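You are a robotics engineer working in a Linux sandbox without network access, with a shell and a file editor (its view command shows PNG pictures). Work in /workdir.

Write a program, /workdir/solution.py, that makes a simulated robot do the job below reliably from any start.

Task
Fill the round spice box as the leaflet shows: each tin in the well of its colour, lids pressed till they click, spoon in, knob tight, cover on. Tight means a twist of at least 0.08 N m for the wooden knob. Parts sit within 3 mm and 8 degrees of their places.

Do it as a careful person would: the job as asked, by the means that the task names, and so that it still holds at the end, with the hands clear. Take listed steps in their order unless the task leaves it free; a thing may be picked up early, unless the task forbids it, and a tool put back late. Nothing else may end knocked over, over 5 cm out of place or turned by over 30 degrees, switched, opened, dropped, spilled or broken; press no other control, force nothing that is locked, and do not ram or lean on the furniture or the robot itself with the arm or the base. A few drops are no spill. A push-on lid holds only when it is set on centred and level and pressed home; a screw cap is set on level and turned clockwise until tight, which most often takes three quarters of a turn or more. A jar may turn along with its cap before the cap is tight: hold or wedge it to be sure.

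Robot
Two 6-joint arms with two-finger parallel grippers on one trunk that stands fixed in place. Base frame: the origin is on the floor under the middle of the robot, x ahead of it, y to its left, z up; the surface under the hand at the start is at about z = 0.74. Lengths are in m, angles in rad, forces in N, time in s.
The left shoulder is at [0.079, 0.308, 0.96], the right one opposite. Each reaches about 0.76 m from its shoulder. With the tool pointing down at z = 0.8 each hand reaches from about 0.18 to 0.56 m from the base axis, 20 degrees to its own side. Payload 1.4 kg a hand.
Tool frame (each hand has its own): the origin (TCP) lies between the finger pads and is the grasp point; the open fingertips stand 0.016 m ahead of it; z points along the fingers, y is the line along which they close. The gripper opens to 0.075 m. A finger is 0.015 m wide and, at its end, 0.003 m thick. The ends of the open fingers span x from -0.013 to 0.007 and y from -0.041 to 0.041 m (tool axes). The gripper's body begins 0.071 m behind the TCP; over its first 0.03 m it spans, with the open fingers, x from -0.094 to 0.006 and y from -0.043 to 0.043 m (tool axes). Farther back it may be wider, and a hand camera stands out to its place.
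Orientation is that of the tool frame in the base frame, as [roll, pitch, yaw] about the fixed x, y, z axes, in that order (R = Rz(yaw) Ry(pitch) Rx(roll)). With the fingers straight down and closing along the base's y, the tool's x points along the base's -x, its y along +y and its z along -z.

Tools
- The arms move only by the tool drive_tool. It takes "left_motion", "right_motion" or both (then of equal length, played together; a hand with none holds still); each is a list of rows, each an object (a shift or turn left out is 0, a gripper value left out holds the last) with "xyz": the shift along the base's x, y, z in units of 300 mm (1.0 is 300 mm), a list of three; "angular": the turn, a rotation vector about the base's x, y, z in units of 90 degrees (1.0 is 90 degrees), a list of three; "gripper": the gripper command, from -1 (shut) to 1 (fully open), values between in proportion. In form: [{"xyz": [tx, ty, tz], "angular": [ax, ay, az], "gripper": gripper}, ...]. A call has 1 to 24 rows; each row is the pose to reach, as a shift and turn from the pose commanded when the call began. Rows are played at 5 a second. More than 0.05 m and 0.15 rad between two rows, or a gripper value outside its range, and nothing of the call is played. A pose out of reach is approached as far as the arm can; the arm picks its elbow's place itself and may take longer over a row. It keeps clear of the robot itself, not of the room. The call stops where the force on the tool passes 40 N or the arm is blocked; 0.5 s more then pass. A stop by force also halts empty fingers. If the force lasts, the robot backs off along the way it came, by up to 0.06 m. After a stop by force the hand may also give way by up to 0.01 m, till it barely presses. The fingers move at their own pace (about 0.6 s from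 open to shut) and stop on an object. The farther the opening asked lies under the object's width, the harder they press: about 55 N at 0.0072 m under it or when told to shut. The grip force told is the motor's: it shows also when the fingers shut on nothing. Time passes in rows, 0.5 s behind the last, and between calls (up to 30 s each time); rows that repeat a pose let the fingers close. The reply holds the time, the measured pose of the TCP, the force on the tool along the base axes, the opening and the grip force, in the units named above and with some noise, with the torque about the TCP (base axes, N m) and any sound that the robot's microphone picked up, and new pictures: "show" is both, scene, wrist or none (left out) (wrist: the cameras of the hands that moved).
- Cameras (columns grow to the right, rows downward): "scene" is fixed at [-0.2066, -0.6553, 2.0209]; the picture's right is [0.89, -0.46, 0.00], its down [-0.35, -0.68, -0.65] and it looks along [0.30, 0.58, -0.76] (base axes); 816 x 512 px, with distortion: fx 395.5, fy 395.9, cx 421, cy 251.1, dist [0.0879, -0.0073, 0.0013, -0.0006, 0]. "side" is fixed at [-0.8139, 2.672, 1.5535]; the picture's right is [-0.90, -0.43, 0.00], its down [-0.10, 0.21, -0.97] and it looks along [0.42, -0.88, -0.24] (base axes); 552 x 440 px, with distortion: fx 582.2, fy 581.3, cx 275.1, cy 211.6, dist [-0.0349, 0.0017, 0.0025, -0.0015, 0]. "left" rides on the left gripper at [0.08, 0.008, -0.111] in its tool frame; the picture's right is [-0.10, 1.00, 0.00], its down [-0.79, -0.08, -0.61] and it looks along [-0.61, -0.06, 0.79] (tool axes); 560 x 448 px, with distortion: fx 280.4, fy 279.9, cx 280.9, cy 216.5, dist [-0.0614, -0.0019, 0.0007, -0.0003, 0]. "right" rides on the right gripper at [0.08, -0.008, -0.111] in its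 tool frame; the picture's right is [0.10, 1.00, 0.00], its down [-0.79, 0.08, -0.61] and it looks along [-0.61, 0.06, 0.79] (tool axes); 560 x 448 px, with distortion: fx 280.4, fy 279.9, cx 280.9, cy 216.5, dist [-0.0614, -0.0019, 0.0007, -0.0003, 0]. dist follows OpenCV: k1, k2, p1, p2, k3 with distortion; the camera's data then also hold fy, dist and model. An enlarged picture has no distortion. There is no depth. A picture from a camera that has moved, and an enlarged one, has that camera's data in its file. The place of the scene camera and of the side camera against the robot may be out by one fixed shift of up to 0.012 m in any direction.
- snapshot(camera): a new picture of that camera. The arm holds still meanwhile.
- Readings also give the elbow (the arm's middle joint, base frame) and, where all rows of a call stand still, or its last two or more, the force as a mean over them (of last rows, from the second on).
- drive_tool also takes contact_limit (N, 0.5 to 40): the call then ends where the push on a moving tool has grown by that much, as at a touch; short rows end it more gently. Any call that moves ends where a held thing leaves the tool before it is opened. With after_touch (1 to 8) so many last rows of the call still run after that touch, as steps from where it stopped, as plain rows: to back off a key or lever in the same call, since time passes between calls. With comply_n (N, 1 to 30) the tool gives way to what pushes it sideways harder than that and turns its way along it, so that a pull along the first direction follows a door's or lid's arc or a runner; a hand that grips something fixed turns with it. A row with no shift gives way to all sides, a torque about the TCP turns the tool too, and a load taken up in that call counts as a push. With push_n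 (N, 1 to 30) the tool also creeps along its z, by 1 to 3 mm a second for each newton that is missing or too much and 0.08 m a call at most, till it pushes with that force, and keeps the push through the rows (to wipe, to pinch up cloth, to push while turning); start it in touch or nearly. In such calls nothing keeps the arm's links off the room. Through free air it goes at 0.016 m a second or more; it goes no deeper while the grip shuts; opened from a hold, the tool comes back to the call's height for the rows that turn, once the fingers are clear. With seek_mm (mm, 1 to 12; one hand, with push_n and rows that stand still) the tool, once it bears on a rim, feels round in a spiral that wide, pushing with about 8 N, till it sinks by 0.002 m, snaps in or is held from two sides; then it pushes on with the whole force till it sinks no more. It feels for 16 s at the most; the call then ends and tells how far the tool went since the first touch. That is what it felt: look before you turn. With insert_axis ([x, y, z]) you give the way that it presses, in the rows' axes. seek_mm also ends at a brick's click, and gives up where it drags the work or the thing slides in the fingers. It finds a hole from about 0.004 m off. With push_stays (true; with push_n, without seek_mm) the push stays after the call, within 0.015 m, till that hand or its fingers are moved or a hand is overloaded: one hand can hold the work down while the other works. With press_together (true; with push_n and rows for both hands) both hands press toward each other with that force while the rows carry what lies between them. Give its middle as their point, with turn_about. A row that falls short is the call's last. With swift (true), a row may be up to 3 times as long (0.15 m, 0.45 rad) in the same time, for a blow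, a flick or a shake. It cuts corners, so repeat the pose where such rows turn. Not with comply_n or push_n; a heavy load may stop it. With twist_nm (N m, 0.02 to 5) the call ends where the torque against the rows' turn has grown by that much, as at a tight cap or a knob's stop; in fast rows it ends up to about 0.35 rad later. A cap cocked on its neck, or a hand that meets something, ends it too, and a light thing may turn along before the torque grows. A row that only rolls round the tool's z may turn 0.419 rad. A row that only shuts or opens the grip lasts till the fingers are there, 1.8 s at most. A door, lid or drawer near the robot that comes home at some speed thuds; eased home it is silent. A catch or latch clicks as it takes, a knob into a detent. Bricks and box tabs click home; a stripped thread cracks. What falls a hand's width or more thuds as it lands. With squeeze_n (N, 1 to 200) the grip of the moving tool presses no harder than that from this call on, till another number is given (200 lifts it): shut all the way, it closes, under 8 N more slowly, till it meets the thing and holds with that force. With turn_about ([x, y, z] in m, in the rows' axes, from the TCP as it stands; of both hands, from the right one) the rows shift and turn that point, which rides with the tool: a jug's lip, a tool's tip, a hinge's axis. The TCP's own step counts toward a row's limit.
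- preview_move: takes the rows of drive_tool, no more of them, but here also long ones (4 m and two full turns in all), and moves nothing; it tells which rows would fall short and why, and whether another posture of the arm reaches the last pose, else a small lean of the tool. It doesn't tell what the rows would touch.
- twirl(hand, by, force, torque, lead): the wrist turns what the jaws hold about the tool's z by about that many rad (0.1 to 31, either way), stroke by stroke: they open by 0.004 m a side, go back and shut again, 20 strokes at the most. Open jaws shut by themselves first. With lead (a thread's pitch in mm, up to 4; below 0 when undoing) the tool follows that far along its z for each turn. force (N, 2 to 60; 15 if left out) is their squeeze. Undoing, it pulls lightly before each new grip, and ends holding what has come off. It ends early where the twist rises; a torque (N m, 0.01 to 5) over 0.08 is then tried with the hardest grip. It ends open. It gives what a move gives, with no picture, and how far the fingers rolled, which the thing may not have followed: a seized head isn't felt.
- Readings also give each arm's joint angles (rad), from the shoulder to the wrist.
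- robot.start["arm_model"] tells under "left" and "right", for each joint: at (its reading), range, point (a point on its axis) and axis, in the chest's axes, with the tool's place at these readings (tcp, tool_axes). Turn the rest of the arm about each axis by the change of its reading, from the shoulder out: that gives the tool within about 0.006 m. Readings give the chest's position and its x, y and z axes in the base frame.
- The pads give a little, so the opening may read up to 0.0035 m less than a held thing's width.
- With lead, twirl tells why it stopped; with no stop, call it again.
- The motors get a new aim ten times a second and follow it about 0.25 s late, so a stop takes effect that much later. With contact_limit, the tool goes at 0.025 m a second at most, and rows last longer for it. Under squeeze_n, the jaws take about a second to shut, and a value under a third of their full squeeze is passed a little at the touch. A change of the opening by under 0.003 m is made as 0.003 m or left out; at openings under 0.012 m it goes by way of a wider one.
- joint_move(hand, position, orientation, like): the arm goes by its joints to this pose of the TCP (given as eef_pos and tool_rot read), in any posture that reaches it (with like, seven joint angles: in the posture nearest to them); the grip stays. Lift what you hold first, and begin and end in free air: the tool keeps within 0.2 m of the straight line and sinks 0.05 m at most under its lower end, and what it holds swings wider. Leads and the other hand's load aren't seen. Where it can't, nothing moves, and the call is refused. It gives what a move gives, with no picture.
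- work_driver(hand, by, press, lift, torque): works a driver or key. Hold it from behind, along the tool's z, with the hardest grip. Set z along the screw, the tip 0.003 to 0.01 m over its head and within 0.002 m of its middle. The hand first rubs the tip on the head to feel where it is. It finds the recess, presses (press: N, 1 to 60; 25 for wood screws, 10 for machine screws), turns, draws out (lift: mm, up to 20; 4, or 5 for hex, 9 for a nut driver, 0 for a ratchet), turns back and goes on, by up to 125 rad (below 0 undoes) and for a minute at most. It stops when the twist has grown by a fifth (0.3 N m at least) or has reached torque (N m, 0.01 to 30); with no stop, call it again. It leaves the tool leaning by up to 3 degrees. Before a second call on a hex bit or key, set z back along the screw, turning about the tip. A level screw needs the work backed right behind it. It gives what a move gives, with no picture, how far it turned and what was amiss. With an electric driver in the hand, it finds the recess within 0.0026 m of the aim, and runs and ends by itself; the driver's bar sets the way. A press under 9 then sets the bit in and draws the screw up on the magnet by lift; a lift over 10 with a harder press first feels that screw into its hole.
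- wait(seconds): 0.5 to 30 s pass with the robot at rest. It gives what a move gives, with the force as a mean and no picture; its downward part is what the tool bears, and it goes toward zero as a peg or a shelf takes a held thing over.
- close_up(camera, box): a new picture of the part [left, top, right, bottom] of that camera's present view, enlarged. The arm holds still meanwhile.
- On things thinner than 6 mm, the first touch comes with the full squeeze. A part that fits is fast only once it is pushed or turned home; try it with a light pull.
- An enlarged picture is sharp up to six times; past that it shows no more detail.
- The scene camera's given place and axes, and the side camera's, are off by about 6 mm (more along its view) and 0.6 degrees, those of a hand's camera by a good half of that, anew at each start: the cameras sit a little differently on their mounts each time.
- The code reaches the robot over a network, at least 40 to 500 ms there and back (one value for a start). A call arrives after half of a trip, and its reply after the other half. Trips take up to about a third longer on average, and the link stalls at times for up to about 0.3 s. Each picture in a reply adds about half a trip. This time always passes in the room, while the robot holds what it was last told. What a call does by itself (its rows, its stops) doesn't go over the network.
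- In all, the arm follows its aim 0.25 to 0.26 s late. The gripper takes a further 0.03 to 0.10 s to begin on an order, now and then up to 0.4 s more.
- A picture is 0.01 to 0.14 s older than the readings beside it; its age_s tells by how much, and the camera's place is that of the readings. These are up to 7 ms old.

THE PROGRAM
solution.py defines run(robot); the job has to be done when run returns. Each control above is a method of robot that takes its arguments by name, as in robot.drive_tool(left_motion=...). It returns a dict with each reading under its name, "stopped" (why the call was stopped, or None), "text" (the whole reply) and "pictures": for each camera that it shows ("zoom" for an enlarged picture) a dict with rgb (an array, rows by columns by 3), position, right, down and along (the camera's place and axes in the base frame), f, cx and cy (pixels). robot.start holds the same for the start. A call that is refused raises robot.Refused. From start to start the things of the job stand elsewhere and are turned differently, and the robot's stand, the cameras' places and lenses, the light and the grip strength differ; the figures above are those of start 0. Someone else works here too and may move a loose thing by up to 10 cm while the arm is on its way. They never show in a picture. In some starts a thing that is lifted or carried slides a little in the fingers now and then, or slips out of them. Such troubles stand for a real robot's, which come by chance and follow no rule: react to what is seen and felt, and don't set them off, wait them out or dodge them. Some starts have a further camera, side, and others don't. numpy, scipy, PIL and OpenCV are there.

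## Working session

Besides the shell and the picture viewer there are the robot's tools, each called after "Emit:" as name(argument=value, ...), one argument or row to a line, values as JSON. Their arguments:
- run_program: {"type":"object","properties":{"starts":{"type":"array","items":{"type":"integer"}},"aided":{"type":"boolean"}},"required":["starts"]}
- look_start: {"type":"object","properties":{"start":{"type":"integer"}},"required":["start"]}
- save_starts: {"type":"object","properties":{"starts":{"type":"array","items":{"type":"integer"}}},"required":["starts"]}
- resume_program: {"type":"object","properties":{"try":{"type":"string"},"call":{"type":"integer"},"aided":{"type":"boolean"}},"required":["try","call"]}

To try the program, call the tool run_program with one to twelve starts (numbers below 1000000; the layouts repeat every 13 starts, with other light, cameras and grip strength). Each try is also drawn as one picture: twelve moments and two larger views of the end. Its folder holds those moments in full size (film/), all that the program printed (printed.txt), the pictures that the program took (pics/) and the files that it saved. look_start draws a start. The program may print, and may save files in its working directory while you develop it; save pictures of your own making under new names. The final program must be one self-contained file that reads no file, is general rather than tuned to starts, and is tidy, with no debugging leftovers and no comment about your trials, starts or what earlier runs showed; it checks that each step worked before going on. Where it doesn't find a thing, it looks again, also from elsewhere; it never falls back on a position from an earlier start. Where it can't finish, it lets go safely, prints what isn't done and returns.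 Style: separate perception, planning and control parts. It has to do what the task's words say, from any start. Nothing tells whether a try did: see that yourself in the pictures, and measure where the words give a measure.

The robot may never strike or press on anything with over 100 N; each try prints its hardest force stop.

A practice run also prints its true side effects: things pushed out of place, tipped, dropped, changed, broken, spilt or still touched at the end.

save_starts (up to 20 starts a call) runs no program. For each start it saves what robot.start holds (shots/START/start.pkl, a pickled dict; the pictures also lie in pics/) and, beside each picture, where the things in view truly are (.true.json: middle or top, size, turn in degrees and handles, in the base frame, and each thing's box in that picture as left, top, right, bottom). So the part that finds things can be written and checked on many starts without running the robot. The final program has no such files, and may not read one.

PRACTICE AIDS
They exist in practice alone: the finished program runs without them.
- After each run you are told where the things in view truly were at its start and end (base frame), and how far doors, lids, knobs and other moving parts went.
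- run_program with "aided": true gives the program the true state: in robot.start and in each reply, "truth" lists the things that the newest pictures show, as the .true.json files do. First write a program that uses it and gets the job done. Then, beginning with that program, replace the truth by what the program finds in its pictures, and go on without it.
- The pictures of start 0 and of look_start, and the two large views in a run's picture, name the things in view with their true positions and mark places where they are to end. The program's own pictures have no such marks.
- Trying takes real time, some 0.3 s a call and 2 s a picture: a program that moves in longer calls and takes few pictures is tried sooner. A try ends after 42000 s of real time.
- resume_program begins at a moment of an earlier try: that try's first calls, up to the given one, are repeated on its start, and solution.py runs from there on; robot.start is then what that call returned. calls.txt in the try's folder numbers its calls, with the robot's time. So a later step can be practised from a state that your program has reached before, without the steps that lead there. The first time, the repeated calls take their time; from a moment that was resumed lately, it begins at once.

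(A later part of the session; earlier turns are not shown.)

```bash
cd /workdir && ls && wc -l src/*.py && cat src/00_head.py src/10_shapes.py
```

```text
dev
pics
runs
shots
solution.py
src
start0
v
  102 src/00_head.py
  255 src/10_shapes.py
  301 src/20_fit.py
  222 src/22_find.py
  406 src/30_plan.py
  241 src/40_arm.py
  181 src/45_crew.py
  378 src/50_job.py
 2086 total
"""Fill the round spice box: tins, lids, spoon, knob, cover.

The file has four parts.  Geometry holds the known shapes of the parts and of the robot.
Perception finds those shapes in the hand cameras' pictures.  Planning chooses hands, grasps
and paths.  Control moves the soft arms, and does and checks each step of the job.
"""
import math
from contextlib import suppress
from dataclasses import dataclass
from functools import cache, cached_property, partial
from itertools import islice, product
from typing import NamedTuple

import cv2
import numpy as np
from scipy.optimize import least_squares, linear_sum_assignment
from scipy.spatial import ConvexHull
from scipy.spatial.transform import Rotation

MM = 0.001
DEG = np.pi / 180
UP = np.array([0.0, 0.0, 1.0])


# ======================================================================================
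# Geometry
# ======================================================================================

def turn(vector):
    """Rotation matrix of a rotation vector."""
    return cv2.Rodrigues(np.array(vector, float))[0]


def turn_of(matrix):
    """Rotation vector of a rotation matrix."""
    return Rotation.from_matrix(matrix).as_rotvec()


def turn_between(a, b):
    """Shortest rotation vector that takes the unit vector a to b."""
    axis = np.cross(a, b)
    return axis / max(np.linalg.norm(axis), 1e-12) * np.arctan2(np.linalg.norm(axis), a @ b)


def wrap(angle):
    return (angle + np.pi) % (2 * np.pi) - np.pi


def heading(vector):
    return np.arctan2(vector[1], vector[0])


def level(angle):
    """Horizontal unit vector of that heading."""
    return np.array([np.cos(angle), np.sin(angle), 0.0])


def apart(a, b):
    """Horizontal distance."""
    return np.hypot(a[0] - b[0], a[1] - b[1])


class Pose:
    """A rigid frame with origin p and axes R."""

    def __init__(self, p=(0.0, 0.0, 0.0), R=np.eye(3)):
        self.p, self.R = np.array(p, float), np.array(R, float)

    def __matmul__(self, other):
        return Pose(self.p + self.R @ other.p, self.R @ other.R)

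    def inverse(self):
        return Pose(-self.p @ self.R, self.R.T)

    def place(self, points):
        return np.asarray(points) @ self.R.T + self.p

    def local(self, points):
        return (np.asarray(points) - self.p) @ self.R

    def moved(self, shift, rotation=(0.0, 0.0, 0.0)):
        """Shifted, and turned about its own origin."""
        return Pose(self.p + shift, turn(rotation) @ self.R)

    def raised(self, height):
        return Pose(self.p + height * UP, self.R)

    def toward(self, other, share):
        return self.moved(share * (other.p - self.p), share * turn_of(other.R @ self.R.T))

    @property
    def axis(self):
        return self.R[:, 2]

    @property
    def lean(self):
        return np.arccos(np.clip(self.R[2, 2], -1, 1))

    @property
    def yaw(self):
        return heading(self.R[:, 0])


def table(rows, columns):
    """Rows of lengths in mm as an array in m."""
    return np.array(rows, float).reshape(-1, columns) * MM


class Shape:
    """A kind of part, in a frame at the middle of its foot with z up.  Lengths are given in mm.

    solids, clear: opaque and clear tubes (x, y, inner radius, outer radius, bottom, top)
    rings: level circles that show as edges (x, y, radius, z)
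    walls: upright cylinders whose sides show as edges (x, y, radius, bottom, top)
    ovals: upright ellipses that face along y (half width, half height, y, z)
    leans: how far its axis is from upright when it rests, in degrees
    """

    def __init__(self, name, solids, rings, walls=(), clear=(), ovals=(), has_yaw=False, leans=(0,)):
        self.name, self.has_yaw, self.leans = name, has_yaw, np.array(leans) * DEG
        self.solids = table(solids, 6)
        self.bulk = np.vstack([self.solids, table(clear, 6)])
        self.rings, self.walls, self.ovals = table(rings, 4), table(walls, 5), table(ovals, 4)
        self.radius = np.max(np.hypot(*self.bulk[:, :2].T) + self.bulk[:, 3])
        self.height = self.bulk[:, 5].max()

    def edges(self, eye, spacing):
        """Points on the edges as seen from eye, and the edges' directions there."""
        points, along = [], []
        loops = [((x, y, z), r * np.eye(3)[:2]) for x, y, r, z in self.rings]
        loops += [((0, y, z), np.array([(a, 0, 0), (0, 0, b)])) for a, b, y, z in self.ovals]
        for centre, axes in loops:
            count = max(12, int(2 * np.pi * axes.max() / spacing))
            angle = 2 * np.pi * np.arange(count) / count
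            points.append(centre + np.c_[np.cos(angle), np.sin(angle)] @ axes)
            along.append(np.c_[-np.sin(angle), np.cos(angle)] @ axes / axes.max())
        for x, y, radius, bottom, top in self.walls:
            to_eye = eye - (x, y, 0)
            spread = np.arccos(min(1.0, radius / max(np.hypot(*to_eye[:2]), 1e-6)))
            count = max(2, int((top - bottom) / spacing))
            heights = bottom + (top - bottom) * (np.arange(count) + 0.5) / count
            for side in (-1, 1) if spread > 0.3 else ():
                foot = (x, y, 0) + radius * level(heading(to_eye) + side * spread)
                points.append(foot + heights[:, None] * UP)
                along.append(np.tile(UP, (count, 1)))
        return np.vstack(points), np.vstack(along)

    @cached_property
    def skin(self):
        """Points on the outside, for checks of clearance."""
        points = []
        for x, y, _, radius, bottom, top in self.bulk:
            angle = np.linspace(0, 2 * np.pi, int(8 + radius / (1.5 * MM)), endpoint=False)
            points += [np.c_[x + radius * np.cos(angle), y + radius * np.sin(angle), z + 0 * angle]
                       for z in (bottom, top)]
        return np.vstack(points)

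    def lowest(self, pose):
        return pose.place(self.skin)[:, 2].min()

    def resting(self, place, lean=0.0, yaw=0.0):
        """Its pose on a place, with its middle above it, when it leans so far toward the yaw."""
        R = turn(yaw * UP) @ turn((0, lean, 0))
        return Pose(place - np.r_[self.height / 2 * R[:2, 2], self.lowest(Pose(R=R))], R)

    def restings(self, place, lean):
        yaws = range(0, 360, 30) if 0 < lean < np.pi else (0,)
        return [self.resting(place, lean, yaw * DEG) for yaw in yaws]

    def settled(self, pose):
        """The pose that it falls into when it is let go of."""
        place = np.r_[pose.place(self.height / 2 * UP)[:2], self.lowest(pose)]
        return self.resting(place, self.leans[np.abs(self.leans - pose.lean).argmin()], heading(pose.axis))


TOPPLED = 25 * DEG
WELLS = [(0.0, 0.0)] + [tuple(58 * level(a * DEG)[:2]) for a in range(30, 360, 60)]
SPOON_HOLE = (-75.5, 0.0)

BOX = Shape(
    "box",
    solids=[(0, 0, 0, 94.5, 0, 6), (0, 0, 84, 95, 0, 22), (0, 0, 85, 88.5, 0, 29.7),
            (*SPOON_HOLE, 5.5, 12, 0, 29)]
    + [(*w, 25.5, 32, 0, 28.5) for w in WELLS] + [(*w, 27, 31, 0, 30) for w in WELLS],
    rings=[(0, 0, 94.4, 0), (0, 0, 94.8, 21.9), (0, 0, 88.55, 21.95), (0, 0, 88.45, 29.65),
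           (*SPOON_HOLE, 5, 28.5), (*SPOON_HOLE, 6.6, 30)]
    + [(*w, r, z) for w in WELLS for r, z in ((25.45, 28.45), (27, 30), (23, 6.3))],
    walls=[(0, 0, 95, 0, 22)], has_yaw=True)
TIN = Shape(
    "tin",
    solids=[(0, 0, 23.2, 25, 0, 41.8), (0, 0, 0, 24, 0, 28)],
    rings=[(0, 0, 24.6, 41.8), (0, 0, 23.2, 41.85), (0, 0, 24.95, 0.7)],
    walls=[(0, 0, 25, 1, 41)])
LID = Shape(
    "lid",
    solids=[(0, 0, 0, 7.5, 8, 20.5), (0, 0, 0, 6, 8, 22)], clear=[(0, 0, 0, 25.5, 0, 8)],
    rings=[(0, 0, 25.5, 8), (0, 0, 25.5, 5), (0, 0, 20.5, 0), (0, 0, 7.5, 8.05),
           (0, 0, 7.47, 20.45), (0, 0, 6, 22)],
    walls=[(0, 0, 7.45, 8, 20.5)])
KNOB = Shape(
    "knob",
    solids=[(0, 0, 0, 11.6, 0, 16), (0, 0, 0, 15, 15.8, 26), (0, 0, 0, 11, 26, 30)],
    rings=[(0, 0, 3.3, 0.3), (0, 0, 11.5, 0.2), (0, 0, 11.6, 11.8), (0, 0, 15, 15.9), (0, 0, 15, 25.9),
           (0, 0, 11, 30)],
    walls=[(0, 0, 11.6, 0, 12), (0, 0, 15, 16, 26)], leans=(0, 78, 180))
COVER = Shape(
    "cover",
    solids=[(0, 0, 91.2, 95, 0, 49.5), (0, 0, 0, 9, 49.5, 50.7), (0, 0, 0, 2.7, 49.5, 61.7)],
    clear=[(0, 0, 0, 91, 46, 49.5)],
    rings=[(0, 0, 95, 0.3), (0, 0, 94.8, 49.4), (0, 0, 91.2, 49.7), (0, 0, 89.8, 0.6),
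           (0, 0, 8.95, 50.7), (0, 0, 3, 51.1), (0, 0, 1.9, 61.7)],
    walls=[(0, 0, 95, 0, 49), (0, 0, 2.95, 51, 61)])
HOLDER = Shape(
    "spoon holder",
    solids=[(0, 0, 5.3, 15, 0, 19.8), (0, 0, 0, 4, 0, 42)],
    rings=[(0, 0, 15, 0), (0, 0, 14.7, 19.9), (0, 0, 5.2, 19.6)],
    walls=[(0, 0, 15, 0, 20)])
SPOON = Shape(
    "spoon",
    solids=[(0, 0, 0, 4.5, 0, 40)], clear=[(0, 0, 0, 8, 40, 59)],
    rings=[(0, 0, 4.2, 0.3)], walls=[(0, 0, 4.53, 1, 37)],
    ovals=[(7.25, 8.5, 2.3, 50.1), (8.16, 10.25, 1.8, 49.5)], has_yaw=True)
LEAFLET = Shape(
    "leaflet", rings=[],
    solids=[(x, y, 0, 24, 0, top) for x, top in ((18, 90), (48, 200), (80, 300))
            for y in range(-195, 196, 30)])
PARTS = {COVER: 1, TIN: 7, HOLDER: 1, KNOB: 1, LID: 7}    # what is to be found, large things first

# Where parts belong, each in the frame of what takes it.
WELL_SEATS = [Pose(np.r_[well, 6] * MM) for well in WELLS]
LID_SEAT = Pose(37 * MM * UP)
SPOON_SEAT = Pose(np.r_[SPOON_HOLE, 6] * MM, turn(90 * DEG * UP))
KNOB_SEAT = Pose(51 * MM * UP)
COVER_SEAT = Pose(22 * MM * UP)


@dataclass(eq=False)
class Thing:
    """A part and where it is believed to be."""
    shape: Shape
    pose: Pose
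    name: str = ""
    colour: np.ndarray = None
    seat: "Thing" = None        # what it has been fitted to
    lost: bool = False          # it is no longer where it was believed to be

    def __str__(self):
        return self.name or self.shape.name

    @property
    def middle(self):
        return self.pose.place(self.shape.height / 2 * UP)

    def tubes(self, rows):
        """The given tubes of its shape where they stand, or one round it all if it has toppled."""
        if self.pose.lean > TOPPLED:
            (x, y, z), size = self.middle, max(self.shape.radius, self.shape.height / 2)
            return np.array([[x, y, 0, size, z - size, z + size]])
        bottom = self.pose.place(rows[:, [0, 1, 4]])
        top = self.pose.place(rows[:, [0, 1, 5]])
        return np.c_[(bottom[:, :2] + top[:, :2]) / 2, rows[:, 2:4], bottom[:, 2], top[:, 2]]


# The gripper, in the tool frame.  A finger is given by cuts across it: z, x of its far edge, and
# its thickness; its edge on the camera's side is straight.
FINGER_FRONT = 6.5 * MM
FINGER_CUTS = table([(16, -6, 2.7), (-12, -30, 7.4), (-30, -46, 15), (-42, -62, 21), (-53, -94, 27),
                     (-71, -94, 30)], 3)
FINGER_OUTLINE = table([(6.5, 14.9, -30), (6.5, 7.4, -12.2), (6, 2.7, 15.6), (6, 0, 15.6),
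                        (-5.6, -0.15, 15.3), (-27, 0.3, -9.6)], 3)
PALM = table([(-94, 6, -43, 43, -95, -71), (-72, -14, -30, 30, -200, -95)], 6)
CAMERA_ARM = table([(-14, 70, -14, 14, -119, -107), (66, 92, -20, 20, -126, -99)], 6)
LENS = np.array([0.081, 0.0, -0.111])
PINCH = np.array([1.5, 0.0, 10.0]) * MM     # the point between the pads that holds a part
OPEN = 75 * MM
DOWN = np.diag([-1.0, 1.0, -1.0])


def finger_corners(width, side, cuts):
    return np.array([(x, side * (width / 2 + y), z) for z, far, thick in cuts
                     for x in (FINGER_FRONT, far) for y in (0, thick)])


@cache
def gripper_hulls(width):
    """The gripper as convex pieces, each as the planes that bound it."""
    pieces = [finger_corners(width, side, cuts) for side in (-1, 1)
              for cuts in (FINGER_CUTS[:2], FINGER_CUTS[1:4], FINGER_CUTS[3:])]
    pieces += [list(product(*block.reshape(3, 2))) for block in PALM]
    return [np.unique(ConvexHull(piece).equations.round(6), axis=0) for piece in pieces]


@cache
def gripper_skin(width):
    """Points on the gripper's outside: those of the fingertips, and those of the rest."""
    points = []
    for z in np.r_[16:-10:-4, -14:-72:-8] * MM:
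        far, thick = (np.interp(-z, -FINGER_CUTS[:, 0], FINGER_CUTS[:, k]) for k in (1, 2))
        for x in np.linspace(far, FINGER_FRONT, 5 if z > -10 * MM else 8):
            points += [(x, side * (width / 2 + y), z) for side in (-1, 1) for y in (0, thick)]
    for block in np.vstack([PALM, CAMERA_ARM]):
        points += product(*(np.linspace(a, b, 2 + int((b - a) / (25 * MM)))
                            for a, b in block.reshape(3, 2)))
    return np.array(points)


# The arms.  Joints: heading, shoulder, elbow, wrist pitch, wrist yaw, roll.
ARM_BASE = {"left": np.array([0.06, 0.3, 0.96]), "right": np.array([0.06, -0.3, 0.96])}
SHOULDER, UPPER_ARM, FOREARM, WRIST, ELBOW_CRANK = 0.02, 0.264, 0.2523, 0.0741, 0.2402
TCP_FROM_WRIST = np.array([0.044, 0.0, 0.166])
JOINT_LOW = np.array([-2.5, -1.536, ELBOW_CRANK, -1.536, -1.536, -2.059])
JOINT_HIGH = np.array([2.5, 2.059, 3.054, 1.536, 1.536, 2.059])
JOINT_RESERVE = np.array([5, 5, 17, 5, 5, 6]) * DEG
STAND = np.array([(1, 0, 0, -0.166), (0, 1, 0, -0.45), (0, -1, 0, -0.45), (0, 0, 1, -0.86)])  # its planes
POST = 0.063    # the berth that an arm's base needs
COUNTER = 0.74


def arm_chain(hand, q):
    """A point on each joint's axis, the axes, and the pose of the tool."""
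    out, side = level(q[0]), level(q[0] + np.pi / 2)
    points = [ARM_BASE[hand], ARM_BASE[hand] + SHOULDER * out]
    pitch = q[1] + q[2] + q[3]
    for length, angle in ((UPPER_ARM, q[1]), (FOREARM, q[1] + q[2] - ELBOW_CRANK), (WRIST, pitch)):
        points.append(points[-1] + length * (np.sin(angle) * out + np.cos(angle) * UP))
    wrist = turn(pitch * side) @ turn(q[0] * UP)
    R = wrist @ turn((q[4], 0, 0)) @ turn(q[5] * UP)
    return (np.array(points + points[-1:]), np.array([UP, side, side, side, wrist[:, 0], R[:, 2]]),
            Pose(points[-1] + R @ TCP_FROM_WRIST, R))


def forward(hand, q):
    return arm_chain(hand, q)[2]


def jacobian(hand, q, point):
    """Shift of a point that rides with the tool, and its turn, for each joint."""
    points, axes, _ = arm_chain(hand, q)
    return np.vstack([np.cross(axes, point - points).T, axes.T])


def inverse(hand, pose):
    """Joint angles for a tool pose; beyond the reach, those of the stretched arm."""
    x, y, z = pose.p - pose.R @ TCP_FROM_WRIST - ARM_BASE[hand]
    course = math.atan2(y, x)
    out = math.cos(course) * pose.R[0] + math.sin(course) * pose.R[1]
    side = math.cos(course) * pose.R[1] - math.sin(course) * pose.R[0]
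    pitch = math.atan2(out[2], pose.R[2, 2]) % (2 * np.pi)
    r = math.hypot(x, y) - SHOULDER - WRIST * math.sin(pitch)
    z -= WRIST * math.cos(pitch)
    cosine = (r * r + z * z - UPPER_ARM ** 2 - FOREARM ** 2) / (2 * UPPER_ARM * FOREARM)
    bend = math.acos(max(-1.0, min(1.0, cosine)))
    shoulder = math.atan2(r, z) - math.atan2(FOREARM * math.sin(bend),
                                             UPPER_ARM + FOREARM * math.cos(bend))
    elbow = bend + ELBOW_CRANK
    return np.array([course, shoulder, elbow, pitch - shoulder - elbow,
                     -math.asin(max(-1.0, min(1.0, side[2]))), math.atan2(side[0], side[1])])
```

```bash
cd /workdir && cat src/20_fit.py src/22_find.py
```

```text
# ======================================================================================
# Perception
# ======================================================================================

class View:
    """A picture, with the pose of its camera (x right, y down, z along)."""

    def __init__(self, picture, pose, tool=None, width=OPEN):
        self.picture, self.pose, self.tool, self.width = picture, pose, tool, width
        self.rgb = picture["rgb"]
        self.focal = np.array([picture["f"], picture.get("fy", picture["f"])])
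        self.centre = np.array([picture["cx"], picture["cy"]])
        self.lens = np.array(picture.get("dist", np.zeros(5)), float)
        self.size = np.array(self.rgb.shape[1::-1])
        self.blurred = {}

    def pixels(self, points):
        seen = self.pose.local(points).astype(np.asarray(points).dtype)
        depth = np.maximum(seen[..., 2], 1e-3)
        x, y = seen[..., 0] / depth, seen[..., 1] / depth
        if self.lens.any():
            k1, k2, p1, p2, _ = self.lens.tolist()
            r2 = np.minimum(x * x + y * y, 2.5)
            gain = 1 + r2 * (k1 + k2 * r2) + 2 * p1 * y + 2 * p2 * x
            x, y = x * gain + p2 * r2, y * gain + p1 * r2
        (fx, fy), (cx, cy) = self.focal.tolist(), self.centre.tolist()
        return np.stack([x * fx + cx, y * fy + cy], -1)

    def inside(self, points, border=4):
        pixels = self.pixels(points)
        return np.all((pixels > border) & (pixels < self.size - 1 - border), -1)

    def scale(self, point):
        """Pixels per metre at that point."""
        return self.focal[0] / max(self.pose.local(point)[2], 0.03)

    def shows(self, points, others=()):
        """Which points are in the picture, and hidden neither by the robot nor by others."""
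        shown = self.inside(points)
        if others and shown.any():
            tubes = np.vstack([thing.tubes(thing.shape.solids) for thing in others])
            shown[shown] = ~behind_tubes(points[shown], self.pose.p, tubes, 0.0)
        if self.tool is not None and shown.any():
            shown[shown] = ~behind_hulls(self.tool.local(points[shown]), self.tool.local(self.pose.p),
                                         gripper_hulls(round(self.width, 3)))
            shown &= ~behind_hulls(points, self.pose.p, [STAND])
        return shown

    def rays(self, pixels):
        optics = np.array([[self.focal[0], 0, self.centre[0]], [0, self.focal[1], self.centre[1]],
                           [0, 0, 1]])
        flat = cv2.undistortPoints(np.reshape(pixels, (-1, 1, 2)).astype(float), optics, self.lens)
        return np.c_[flat[:, 0], np.ones(len(flat))] @ self.pose.R.T

    @cached_property
    def gripper_mask(self):
        """The pixels that show the gripper."""
        columns, rows = self.size // 4
        pixels = np.stack(np.meshgrid(np.arange(columns), np.arange(rows)), -1) * 4 + 1.5
        eye = self.tool.local(self.pose.p)
        hidden = behind_hulls(eye + self.rays(pixels) @ self.tool.R, eye,
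                              gripper_hulls(round(self.width, 3)), 1.2 * MM)
        return cv2.resize(hidden.reshape(rows, columns).astype(np.uint8), tuple(self.size)) > 0

    def colours(self, points):
        return sample(cv2.GaussianBlur(self.rgb, (0, 0), 1.0), self.pixels(points)[None])[0] + 1.0

    @cached_property
    def warmth(self):
        """How far from white each pixel is; not a number on the gripper."""
        smooth = cv2.GaussianBlur(self.rgb.astype(np.float32), (0, 0), 1.0)
        return np.where(self.gripper_mask, np.nan, 1 - smooth.min(2) / (smooth.max(2) + 20))

    def probe(self, image, points):
        """An image's values at rows of points; not a number outside the picture."""
        pixels = self.pixels(points).astype(np.float32)
        return cv2.remap(image, pixels, None, cv2.INTER_NEAREST, borderValue=np.nan)

    @cached_property
    def tone(self):
        """The picture on a scale where the grain is about even."""
        return cv2.GaussianBlur(16 * np.sqrt(self.rgb.astype(np.float32) + 4), (0, 0), 0.8)

    @cached_property
    def slopes(self):
        smooth = cv2.GaussianBlur(self.tone, (0, 0), 0.6)
        gx, gy = (cv2.Sobel(smooth, -1, *order, scale=1 / 8) for order in ((1, 0), (0, 1)))
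        return (gx * gx - gy * gy).sum(2), 2 * (gx * gy).sum(2)

    @cached_property
    def grain(self):
        """The slope of tone that a plain surface shows."""
        return max(0.3, float(np.sqrt(np.percentile(np.hypot(*self.slopes), 40))))

    def edge_map(self, blur):
        """Edges of even strength, as harmonics of their direction, blurred by so many pixels."""
        if not self.blurred:
            power = np.hypot(*self.slopes) + 1e-9
            weight = power / (cv2.dilate(power, np.ones((5, 5))) + (2.5 * self.grain) ** 2)
            if self.tool is not None:
                weight *= ~self.gripper_mask
            self.blurred[0] = weight[..., None] * harmonics(*(s / power for s in self.slopes))
        if blur not in self.blurred:
            self.blurred[blur] = cv2.GaussianBlur(self.blurred[0], (0, 0), blur) * math.hypot(1, blur)
        return self.blurred[blur]


def harmonics(cos2, sin2):
    return np.stack([cos2, sin2, 0.8 * (cos2 * cos2 - sin2 * sin2), 1.6 * cos2 * sin2], -1)


def sample(image, pixels):
    return cv2.remap(image, np.asarray(pixels, np.float32), None, cv2.INTER_LINEAR)


def behind_tubes(points, eye, tubes, slack):
    """Which points are hidden from the eye by upright tubes, these made thinner by slack."""
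    ray = (eye - points)[:, None]
    start = points[:, None, :2] - tubes[:, :2]
    rise = np.where(np.abs(ray[..., 2]) < 1e-9, 1e-9, ray[..., 2])
    ends = [(z - points[:, 2:]) / rise for z in (tubes[:, 4] + slack, tubes[:, 5] - slack)]
    run = (ray[..., :2] ** 2).sum(-1) + 1e-12
    nearest = -(start * ray[..., :2]).sum(-1) / run
    miss = (start ** 2).sum(-1) - nearest ** 2 * run
    outer = np.sqrt(np.maximum((tubes[:, 3] - slack) ** 2 - miss, 0) / run)
    inner = np.sqrt(np.maximum((tubes[:, 2] + slack) ** 2 * (tubes[:, 2] > 0) - miss, 0) / run)
    enter = np.maximum(np.maximum(np.minimum(*ends), nearest - outer), 0)
    leave = np.minimum(np.minimum(np.maximum(*ends), nearest + outer), 1)
    return ((enter < leave) & ((enter < nearest - inner) | (leave > nearest + inner))).any(1)


def behind_hulls(points, eye, hulls, margin=0.7 * MM):
    """Which points are hidden from the eye by convex bodies, these grown by the margin."""
    hidden = np.zeros(len(points), bool)
    for planes in hulls:
        rate = (eye - points) @ planes[:, :3].T + 1e-12
        crossing = (margin - planes[:, 3] - points @ planes[:, :3].T) / rate
        hidden |= (np.where(rate < 0, crossing, 0).max(1).clip(0)
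                   < np.where(rate > 0, crossing, 1).min(1))
    return hidden


def outline(view, shape, pose, others=(), pitch=6):
    """The edges of a shape that the view shows: points so many pixels apart, and directions."""
    eye = pose.local(view.pose.p)
    points, along = shape.edges(eye, pitch / view.scale(pose.p))
    keep = ~behind_tubes(points, eye, shape.solids, 0.35 * MM)
    points, along = pose.place(points[keep]), along[keep] @ pose.R.T
    keep = view.shows(points, others)
    return points[keep], along[keep]


def edge_normals(view, points, along):
    step = view.pixels(points + 1e-4 * along) - view.pixels(points)
    step /= np.linalg.norm(step, axis=1, keepdims=True) + 1e-12
    return np.c_[step[:, 1], -step[:, 0]]


def support(view, placings, normals, blur, all_round=False):
    """How well each placing (a set of points) of an outline lies on the picture's edges.  If all round,
    edges along the outline's main direction are not enough."""
    wanted = harmonics(normals[:, 0] ** 2 - normals[:, 1] ** 2, 2 * normals[:, 0] * normals[:, 1])
    found = sample(view.edge_map(blur), view.pixels(placings.astype(np.float32)))
    weights = [wanted / len(wanted)]
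    if all_round:
        across = wanted[:, :2] @ wanted[:, :2].mean(0) < 0
        weights.append(1.6 * wanted * across[:, None] / max(across.sum(), 1))
    return (found.reshape(len(found), -1) @ np.float32(weights).reshape(len(weights), -1).T).min(1)


def nearest_edges(view, points, normals, span):
    """How far along its normal each point is from an edge (pixels), and how clear that edge is."""
    steps = np.arange(-span - 1.5, span + 1.6, 0.5)
    across = view.pixels(points)[:, None] + steps[:, None] * normals[:, None]
    beside = np.c_[-normals[:, 1], normals[:, 0]][:, None]
    profile = sum(sample(view.tone, across + k * beside) for k in (-3, -1.5, 0, 1.5, 3)) / 5
    slope = np.linalg.norm(profile[:, 3:-1] - profile[:, 1:-3], axis=2)
    before, here, after = slope[:, :-2], slope[:, 1:-1], slope[:, 2:]
    place = steps[3:-3] + 0.25 * (before - after) / np.minimum(before - 2 * here + after, -1e-6)
    clear = ((here >= before) & (here > after)) * here ** 2 / (here ** 2 + (2 * view.grain) ** 2)
    best = np.arange(len(points)), np.argmax(clear / (1 + (steps[3:-3] / span) ** 2), 1)
    return np.clip(place[best], -span, span), clear[best]


def leeway(shift, rotation=0.0, axes=np.eye(3)):
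    """How far a pose may be off (one standard deviation) along and about the given axes."""
    spread = np.zeros((6, 6))
    spread[:3, :3], spread[3:, 3:] = axes * shift, axes * rotation
    return spread


@dataclass
class Fit:
    pose: Pose
    match: float = 0.0      # share of the outline that lies on edges
    count: int = 0          # points of the outline that are in view


def fit_outline(view, edges_at, guess, spread, pivot):
    """The pose near the guess whose outline, edges_at(pose), best fits the picture."""
    random = np.random.default_rng(0)

    def posed(u):
        step = spread @ u
        return Pose(pivot + step[:3] + turn(step[3:]) @ (guess.p - pivot), turn(step[3:]) @ guess.R)

    def linear(u):
        """The outline at u, its normals, and how its points move with u in space and in pixels."""
        points, along = edges_at(posed(u))
        if len(points) < 12:
            raise Unseen
        normals = edge_normals(view, points, along)
        lever = points - pivot - spread[:3] @ u
        moves = spread[:3].T[:, None] + np.cross(spread[3:].T[:, None], lever)
        rates = ((view.pixels(points + 0.01 * moves) - view.pixels(points)) * normals).sum(-1).T
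        return points, normals, moves, 100 * rates

    def search(blurs):
        """A cloud of unlike poses, narrowed down on ever sharper edge maps."""
        best, cloud = np.zeros(6), None
        for blur in blurs:
            points, normals, moves, rates = linear(best)
            strength, modes = np.linalg.eigh(rates.T @ rates / len(rates))
            if cloud is None and math.sqrt(strength[-1]) < blur / 2 and blur > 1:
                continue
            some = random.permutation(len(points))[:200]
            stride = modes / np.sqrt(strength / (0.8 * blur) ** 2 + 3)
            for grain in (0.8 * blur, 0.5 * blur):
                if cloud is None:
                    trial = 1.4 * random.normal(size=(2500, 6))
                else:
                    trial = np.vstack([cloud, np.repeat(cloud, 14, 0)
                                       + random.normal(size=(14 * len(cloud), 6)) @ stride.T])
                placings = points[some] + np.tensordot(trial - best, moves[:, some], 1)
                score = support(view, placings, normals[some], blur) - 0.004 * (trial ** 2).sum(1)
                trial = trial[np.argsort(-score)[:1000]]
                cells = np.round(trial @ modes * np.sqrt(np.abs(strength)) / grain)
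                cloud = trial[np.sort(np.unique(cells, axis=0, return_index=True)[1])[:50]]
            best = cloud[0]
        return best

    def refine(u):
        for span in (3, 2, 1.5):
            points, normals, _, rates = linear(u)
            offset, clear = nearest_edges(view, points, normals, span)
            step = np.zeros(6)
            for width in (span, 0.6 * span, 0.9):
                weight = clear / (1 + ((offset - rates @ step) / width) ** 2) ** 2
                normal = rates.T @ (rates * weight[:, None]) + np.eye(6)
                step = np.linalg.solve(normal, rates.T @ (weight * offset) - u)
            u = u + step
        return Fit(posed(u), np.mean(clear * (np.abs(offset - rates @ step) < 1.0)), len(points))

    fits = [Fit(guess)]
    for blurs in (8, 4, 2, 1), (2, 1), ():
        with suppress(Unseen):
            fits.append(refine(search(blurs)))
    return max(fits, key=lambda fit: fit.match * fit.count ** 0.3)


class Unseen(Exception):
    """Too little of an outline is in view."""


def without_spin(spread, axis):
    return np.vstack([spread[:3], spread[3:] - np.outer(axis, axis @ spread[3:])])


def fit_shape(view, shape, guess, spread, others=()):
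    if not shape.has_yaw:
        spread = without_spin(spread, guess.axis)
    return fit_outline(view, lambda pose: outline(view, shape, pose, others), guess, spread,
                       guess.place(shape.height / 2 * UP))


def fit_assembly(view, base, parts, guess, spread, others=()):
    """Fits a base as one body with the parts that are fitted to it."""
    members = [Thing(thing.shape, guess @ base.pose.inverse() @ thing.pose) for thing in (base, *parts)]
    pieces = [outline(view, thing.shape, thing.pose, [*others, *(set(members) - {thing})])
              for thing in members]
    points, along = (np.vstack(piece) for piece in zip(*pieces))
    points, along = guess.local(points), along @ guess.R
    if not base.shape.has_yaw:
        spread = without_spin(spread, guess.axis)
    return fit_outline(view, lambda pose: (pose.place(points), along @ pose.R.T), guess, spread,
                       guess.place(base.shape.height * UP))


def fit_fingers(view, width):
    """Where the open fingers are, in a view whose own frame is the tool's."""
    points, along = [], []
    for a, b in zip(FINGER_OUTLINE, FINGER_OUTLINE[1:]):
        length = np.linalg.norm(b - a)
        shares = np.linspace(0.15, 0.85, 4 + int(length / (1.5 * MM)))[:, None]
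        for mirror in ((1, 1, 1), (1, -1, 1)):
            points.append((a + shares * (b - a) + (0, width / 2, 0)) * mirror)
            along.append(np.tile((b - a) / length * mirror, (len(shares), 1)))
    points, along = np.vstack(points), np.vstack(along)
    return fit_outline(view, lambda pose: (pose.place(points), along), Pose(),
                       leeway(3.5 * MM, 0.15 * DEG), np.zeros(3))

SEARCHED = np.array([[0.12, -0.8], [0.92, 0.8]])   # corners of the part of the counter in reach
SURE = 0.62                                         # the match from which a fit is believed
SPICES = {"turmeric": (150, 100, 22), "chili": (130, 42, 28), "salt": (150, 128, 108),
          "mint": (48, 68, 33), "cumin": (145, 66, 20), "mustard": (48, 39, 30),
          "coriander": (48, 64, 88)}


def grid(low, high, pitch, z=0.0):
    x, y = np.meshgrid(*(np.arange(a + pitch / 2, b, pitch) for a, b in zip(low, high)))
    return np.c_[x.ravel(), y.ravel(), np.full(x.size, z)]


def rests(shape, toppled):
    """The poses in which a part may rest at the origin of the counter."""
    return [pose for lean in (shape.leans if toppled else (0,))
            for pose in shape.restings((COUNTER + 3 * MM) * UP, lean)]


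def scan(view, shape, poses, blur=1, area=SEARCHED):
    """Where the view may show that shape in one of the poses, shifted over an area of the counter.
    Gives (score, pose), best first."""
    tile = 0.08
    places, scores, kinds = [], [], []
    for centre, rest in product(grid(*area, tile), poses):
        pose = rest.moved(centre)
        scale = view.scale(pose.p)
        if not 400 < scale < 2500 or not view.inside(pose.p, -0.7 * tile * scale):
            continue
        eye = pose.local(view.pose.p)
        points, along = shape.edges(eye, max(3 / scale, shape.radius / 6))
        keep = ~behind_tubes(points, eye, shape.solids, 0.35 * MM)
        points, along = pose.place(points[keep]), along[keep] @ pose.R.T
        shifts = grid((-tile / 2,) * 2, (tile / 2,) * 2, min(4 * MM * blur, 1.7 * blur / scale))
        places.append(centre + shifts)
        scores.append(support(view, points + shifts[:, None], edge_normals(view, points, along), blur,
                              all_round=True))
        kinds += [rest] * len(shifts)
    found = []
    if places:
        places, scores = np.vstack(places), np.concatenate(scores)
        while len(found) < 14 and scores.max() > 0:
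            best = scores.argmax()
            found.append((scores[best], kinds[best].moved(places[best])))
            scores[apart(places.T, places[best]) < max(shape.radius, 0.02)] = 0
    return found


def fit_loose(view, shape, pose, others, shift=6 * MM):
    """Fits a part that rests near the pose.  A lid or a toppled part may lie askew."""
    askew = shape is LID or pose.lean > TOPPLED
    fit = fit_shape(view, shape, pose, leeway(shift, (7 if askew else 1) * DEG), others)
    return fit_shape(view, shape, fit.pose, leeway(1.5 * MM, 1.5 * DEG), others)


def fit_nearest(view, thing, searches, others):
    """Fits a part by ever wider searches, each a guess and its leeway, until a fit is good.  A later
    one has to be clearly better, for it is easily drawn to the bolder edges of something else."""
    best = Fit(thing.pose)
    for guess, spread in searches:
        if best.match < 0.7:
            fit = fit_shape(view, thing.shape, guess, spread, others)
            fit = fit_shape(view, thing.shape, fit.pose, spread / 3, others)
            best = fit if fit.match > 1.15 * best.match else best
    return best


def fit_held(view, thing, others):
    """Fits a part between the fingers, where it may have slid or swung."""
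    spread = leeway(np.array([2, 1, 2]) * MM, np.array([1, 4, 1]) * DEG, view.tool.R)
    return fit_nearest(view, thing, [(thing.pose, k * spread) for k in (0.3, 1, 2.5)], others)


def fit_seated(view, thing, depth, others):
    """Fits a part in its seat of that depth, or stuck on its way in."""
    searches = [(thing.pose.raised(share * depth), leeway(size * MM, 1.5 * size * DEG))
                for share, size in ((0, 0.7), (0, 2), (0.5, 4), (1, 4))]
    return fit_nearest(view, thing, searches, others)


def sits(fit, seat):
    return (fit.match > 0.45 and np.linalg.norm(fit.pose.p - seat.p) < 2.8 * MM
            and fit.pose.axis @ seat.axis > np.cos(5 * DEG))


def believable(view, shape, fit, others):
    """Whether a fit shows most of a part, with edges all round, in a pose in which it can rest."""
    if fit.count <= max(40, 0.6 * len(outline(View(view.picture, view.pose), shape, fit.pose)[0])):
        return False
    points, along = outline(view, shape, fit.pose, others)
    return (np.abs(shape.leans - fit.pose.lean).min() < (TOPPLED if shape is LID else 15 * DEG)
            and support(view, points[None], edge_normals(view, points, along), 1, all_round=True) > 0.5)


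def identify(view, guess, others):
    """The part that the view shows where one is guessed: that one, or another of about its size."""
    guesses, ray = [guess], guess.middle - view.pose.p
    for shape, lean in (TIN, 0), (HOLDER, 0), (KNOB, 0), (KNOB, np.pi), (LID, 0):
        middle = view.pose.p + ray * (COUNTER + 3 * MM + shape.height / 2 - view.pose.p[2]) / ray[2]
        if guess.shape is not COVER and (shape is not guess.shape or abs(guess.pose.lean - lean) > DEG):
            guesses.append(Thing(shape, shape.resting(middle - shape.height / 2 * UP, lean)))
    best_match, best = SURE, None
    for thing in guesses:
        fit = fit_loose(view, thing.shape, thing.pose, others)
        if fit.match > best_match and believable(view, thing.shape, fit, others):
            best_match, best = fit.match, Thing(thing.shape, fit.pose)
    if best is not None and best.shape is TIN:
        best.colour = tin_colour(view, best, others)
    return best if best is None or best.shape is not TIN or best.colour is not None else None


def tin_colour(view, tin, others):
    """The colour of a tin's wall near the rim, above its label."""
    wall = tin.pose.place([radius * MM * level(angle) + z * MM * UP for radius in (23, 25.2)
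                           for z in (35, 37, 39) for angle in np.linspace(0, 2 * np.pi, 40)])
    wall = wall[view.shows(wall, [tin, *others])]
    return np.median(view.colours(wall), 0) if len(wall) > 30 else None


def well_colours(views):
    """The colour of each well's floor, from views given with the box's pose in them."""
    floor = grid((-0.021, -0.021), (0.021, 0.021), 3 * MM, 0.8 * MM)
    floor = floor[np.hypot(*floor[:, :2].T) < 0.021]
    samples = [[np.full(3, 128.0)] for _ in WELL_SEATS]
    for view, pose in views:
        for found, seat in zip(samples, WELL_SEATS):
            points = (pose @ seat).place(floor)
            found.extend(view.colours(points)[view.shows(points, [Thing(BOX, pose)])])
    return [np.median(found, 0) for found in samples]


def colour_gaps(colours, others):
    """Squared differences between colours, mostly by hue."""
    def traits(rgb):
        total = np.sum(rgb, 1, keepdims=True)
        return np.c_[np.diff(rgb, axis=1) / total, 0.08 * np.log(total)]

    return ((traits(np.array(colours))[:, None] - traits(np.array(others))) ** 2).sum(2)


def name_colours(colours):
    """A different spice for each colour."""
    return [list(SPICES)[k] for k in
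            linear_sum_assignment(colour_gaps(colours, list(SPICES.values())))[1]]


def roughness(views, places):
    """How strong the edges are that the views show round each place; infinite if none shows it."""
    disc = np.array([radius * level(angle) for radius in (0.012, 0.024, 0.036)
                     for angle in np.linspace(0, 2 * np.pi, 12, endpoint=False)])
    spread = np.array([np.ptp(view.probe(view.warmth, places[:, None] + disc), axis=1)
                       for view in views])
    return np.ma.median(np.ma.masked_invalid(spread), 0).filled(np.inf)


def spot_box(view):
    """The fit of the box, if the view shows it.  The spoon's hole tells which way it is turned."""
    guesses = [found for yaw in (0, 15, 30, 45)
               for found in scan(view, BOX, [Pose(COUNTER * UP, turn(yaw * DEG * UP))], 3)[:2]]
    guesses.sort(key=lambda found: -found[0])
    best = max((fit_shape(view, BOX, pose, leeway(10 * MM, 3.5 * DEG)) for _, pose in guesses[:4]),
               key=lambda fit: fit.match * fit.count, default=None)
    if best is None or best.match < 0.4:
        return None
    turned = [best.pose @ Pose(R=turn(k * 60 * DEG * UP)) for k in range(6)]
    holes = np.array([pose.place(np.r_[SPOON_HOLE, 29] * MM) for pose in turned])
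    light = np.where(view.shows(holes), view.colours(holes).sum(1), np.nan)
    if np.isfinite(light).sum() < 3 or np.nanmin(light) > 0.7 * np.nanmedian(light):
        return None
    return fit_shape(view, BOX, turned[np.nanargmin(light)], leeway(2 * MM, DEG))


def spot_moved(view, base, parts, others):
    """The best fit of a box or cover, with its parts, within a hand's width of where it was."""
    area = base.pose.p[:2] + [[-0.12], [0.12]]
    yaws = (0, -9, 9, -18, 18, -27, 27) if base.shape.has_yaw else (0,)
    fits = [fit_assembly(view, base, parts, pose.moved(0, yaw * DEG * UP), leeway(6 * MM, 3 * DEG), others)
            for _, pose in scan(view, base.shape, [Pose(base.pose.p * UP, base.pose.R)], 3, area)[:2]
            for yaw in yaws]
    return max((fit for fit in fits if fit.count > 150 and lies_flat(fit.pose)),
               key=lambda fit: fit.match, default=Fit(base.pose))


def lies_flat(pose):
    return pose.lean < 5 * DEG and abs(pose.p[2] - COUNTER - 4 * MM) < 16 * MM


def spot_leaflet(views, box):
    """The pose of the leaflet's foot behind the box: a straight edge with white paper beyond it."""
    places = grid(box.p[:2] + (0.1, -0.2), box.p[:2] + (0.36, 0.2), 0.012, COUNTER)
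    best_score, best = 0.0, Pose(box.p + (0.15, 0, 0))
    for yaw in np.arange(-24, 25, 3) * DEG:
        edge = places[:, None] + np.linspace(-0.2, 0.2, 17)[:, None] * level(yaw + np.pi / 2)
        score = sum(np.nansum(view.probe(view.warmth, edge - 8 * MM * level(yaw))
                              - view.probe(view.warmth, edge + 8 * MM * level(yaw)), 1)
                    for view in views)
        if score.max() > best_score:
            best_score, best = score.max(), Pose(places[score.argmax()], turn(yaw * UP))
    return best


def solve_offsets(sightings, box):
    """The offsets of each arm's joints and the turn of its camera that make all sightings agree.

    A sighting is (hand, joint readings, pose of the box in the tool frame).  Also gives the box."""
    spread = np.r_[np.tile([0.5, 0.4, 0.4, 2.2, 2.2, 2.2, 0.4, 0.4, 0.4], 2) * DEG, 0.05, 0.05, 1.0]

    def unpack(u):
        x = u * spread
        errors = {hand: (part[:6], Pose(PINCH - turn(part[6:]) @ PINCH, turn(part[6:])))
                  for hand, part in zip(ARM_BASE, (x[:9], x[9:18]))}
        return errors, Pose((*(box.p[:2] + x[18:20]), COUNTER), turn((box.yaw + x[20]) * UP))

    def misfit(u):
        errors, pose = unpack(u)
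        parts = [u]
        for hand, joints, seen in sightings:
            found = forward(hand, joints + errors[hand][0]) @ errors[hand][1] @ seen
            parts += [(found.p - pose.p) / MM, turn_of(found.R @ pose.R.T) / (0.3 * DEG)]
        return np.concatenate(parts)

    return unpack(least_squares(misfit, np.zeros(21), loss="soft_l1", f_scale=2.5).x)
```

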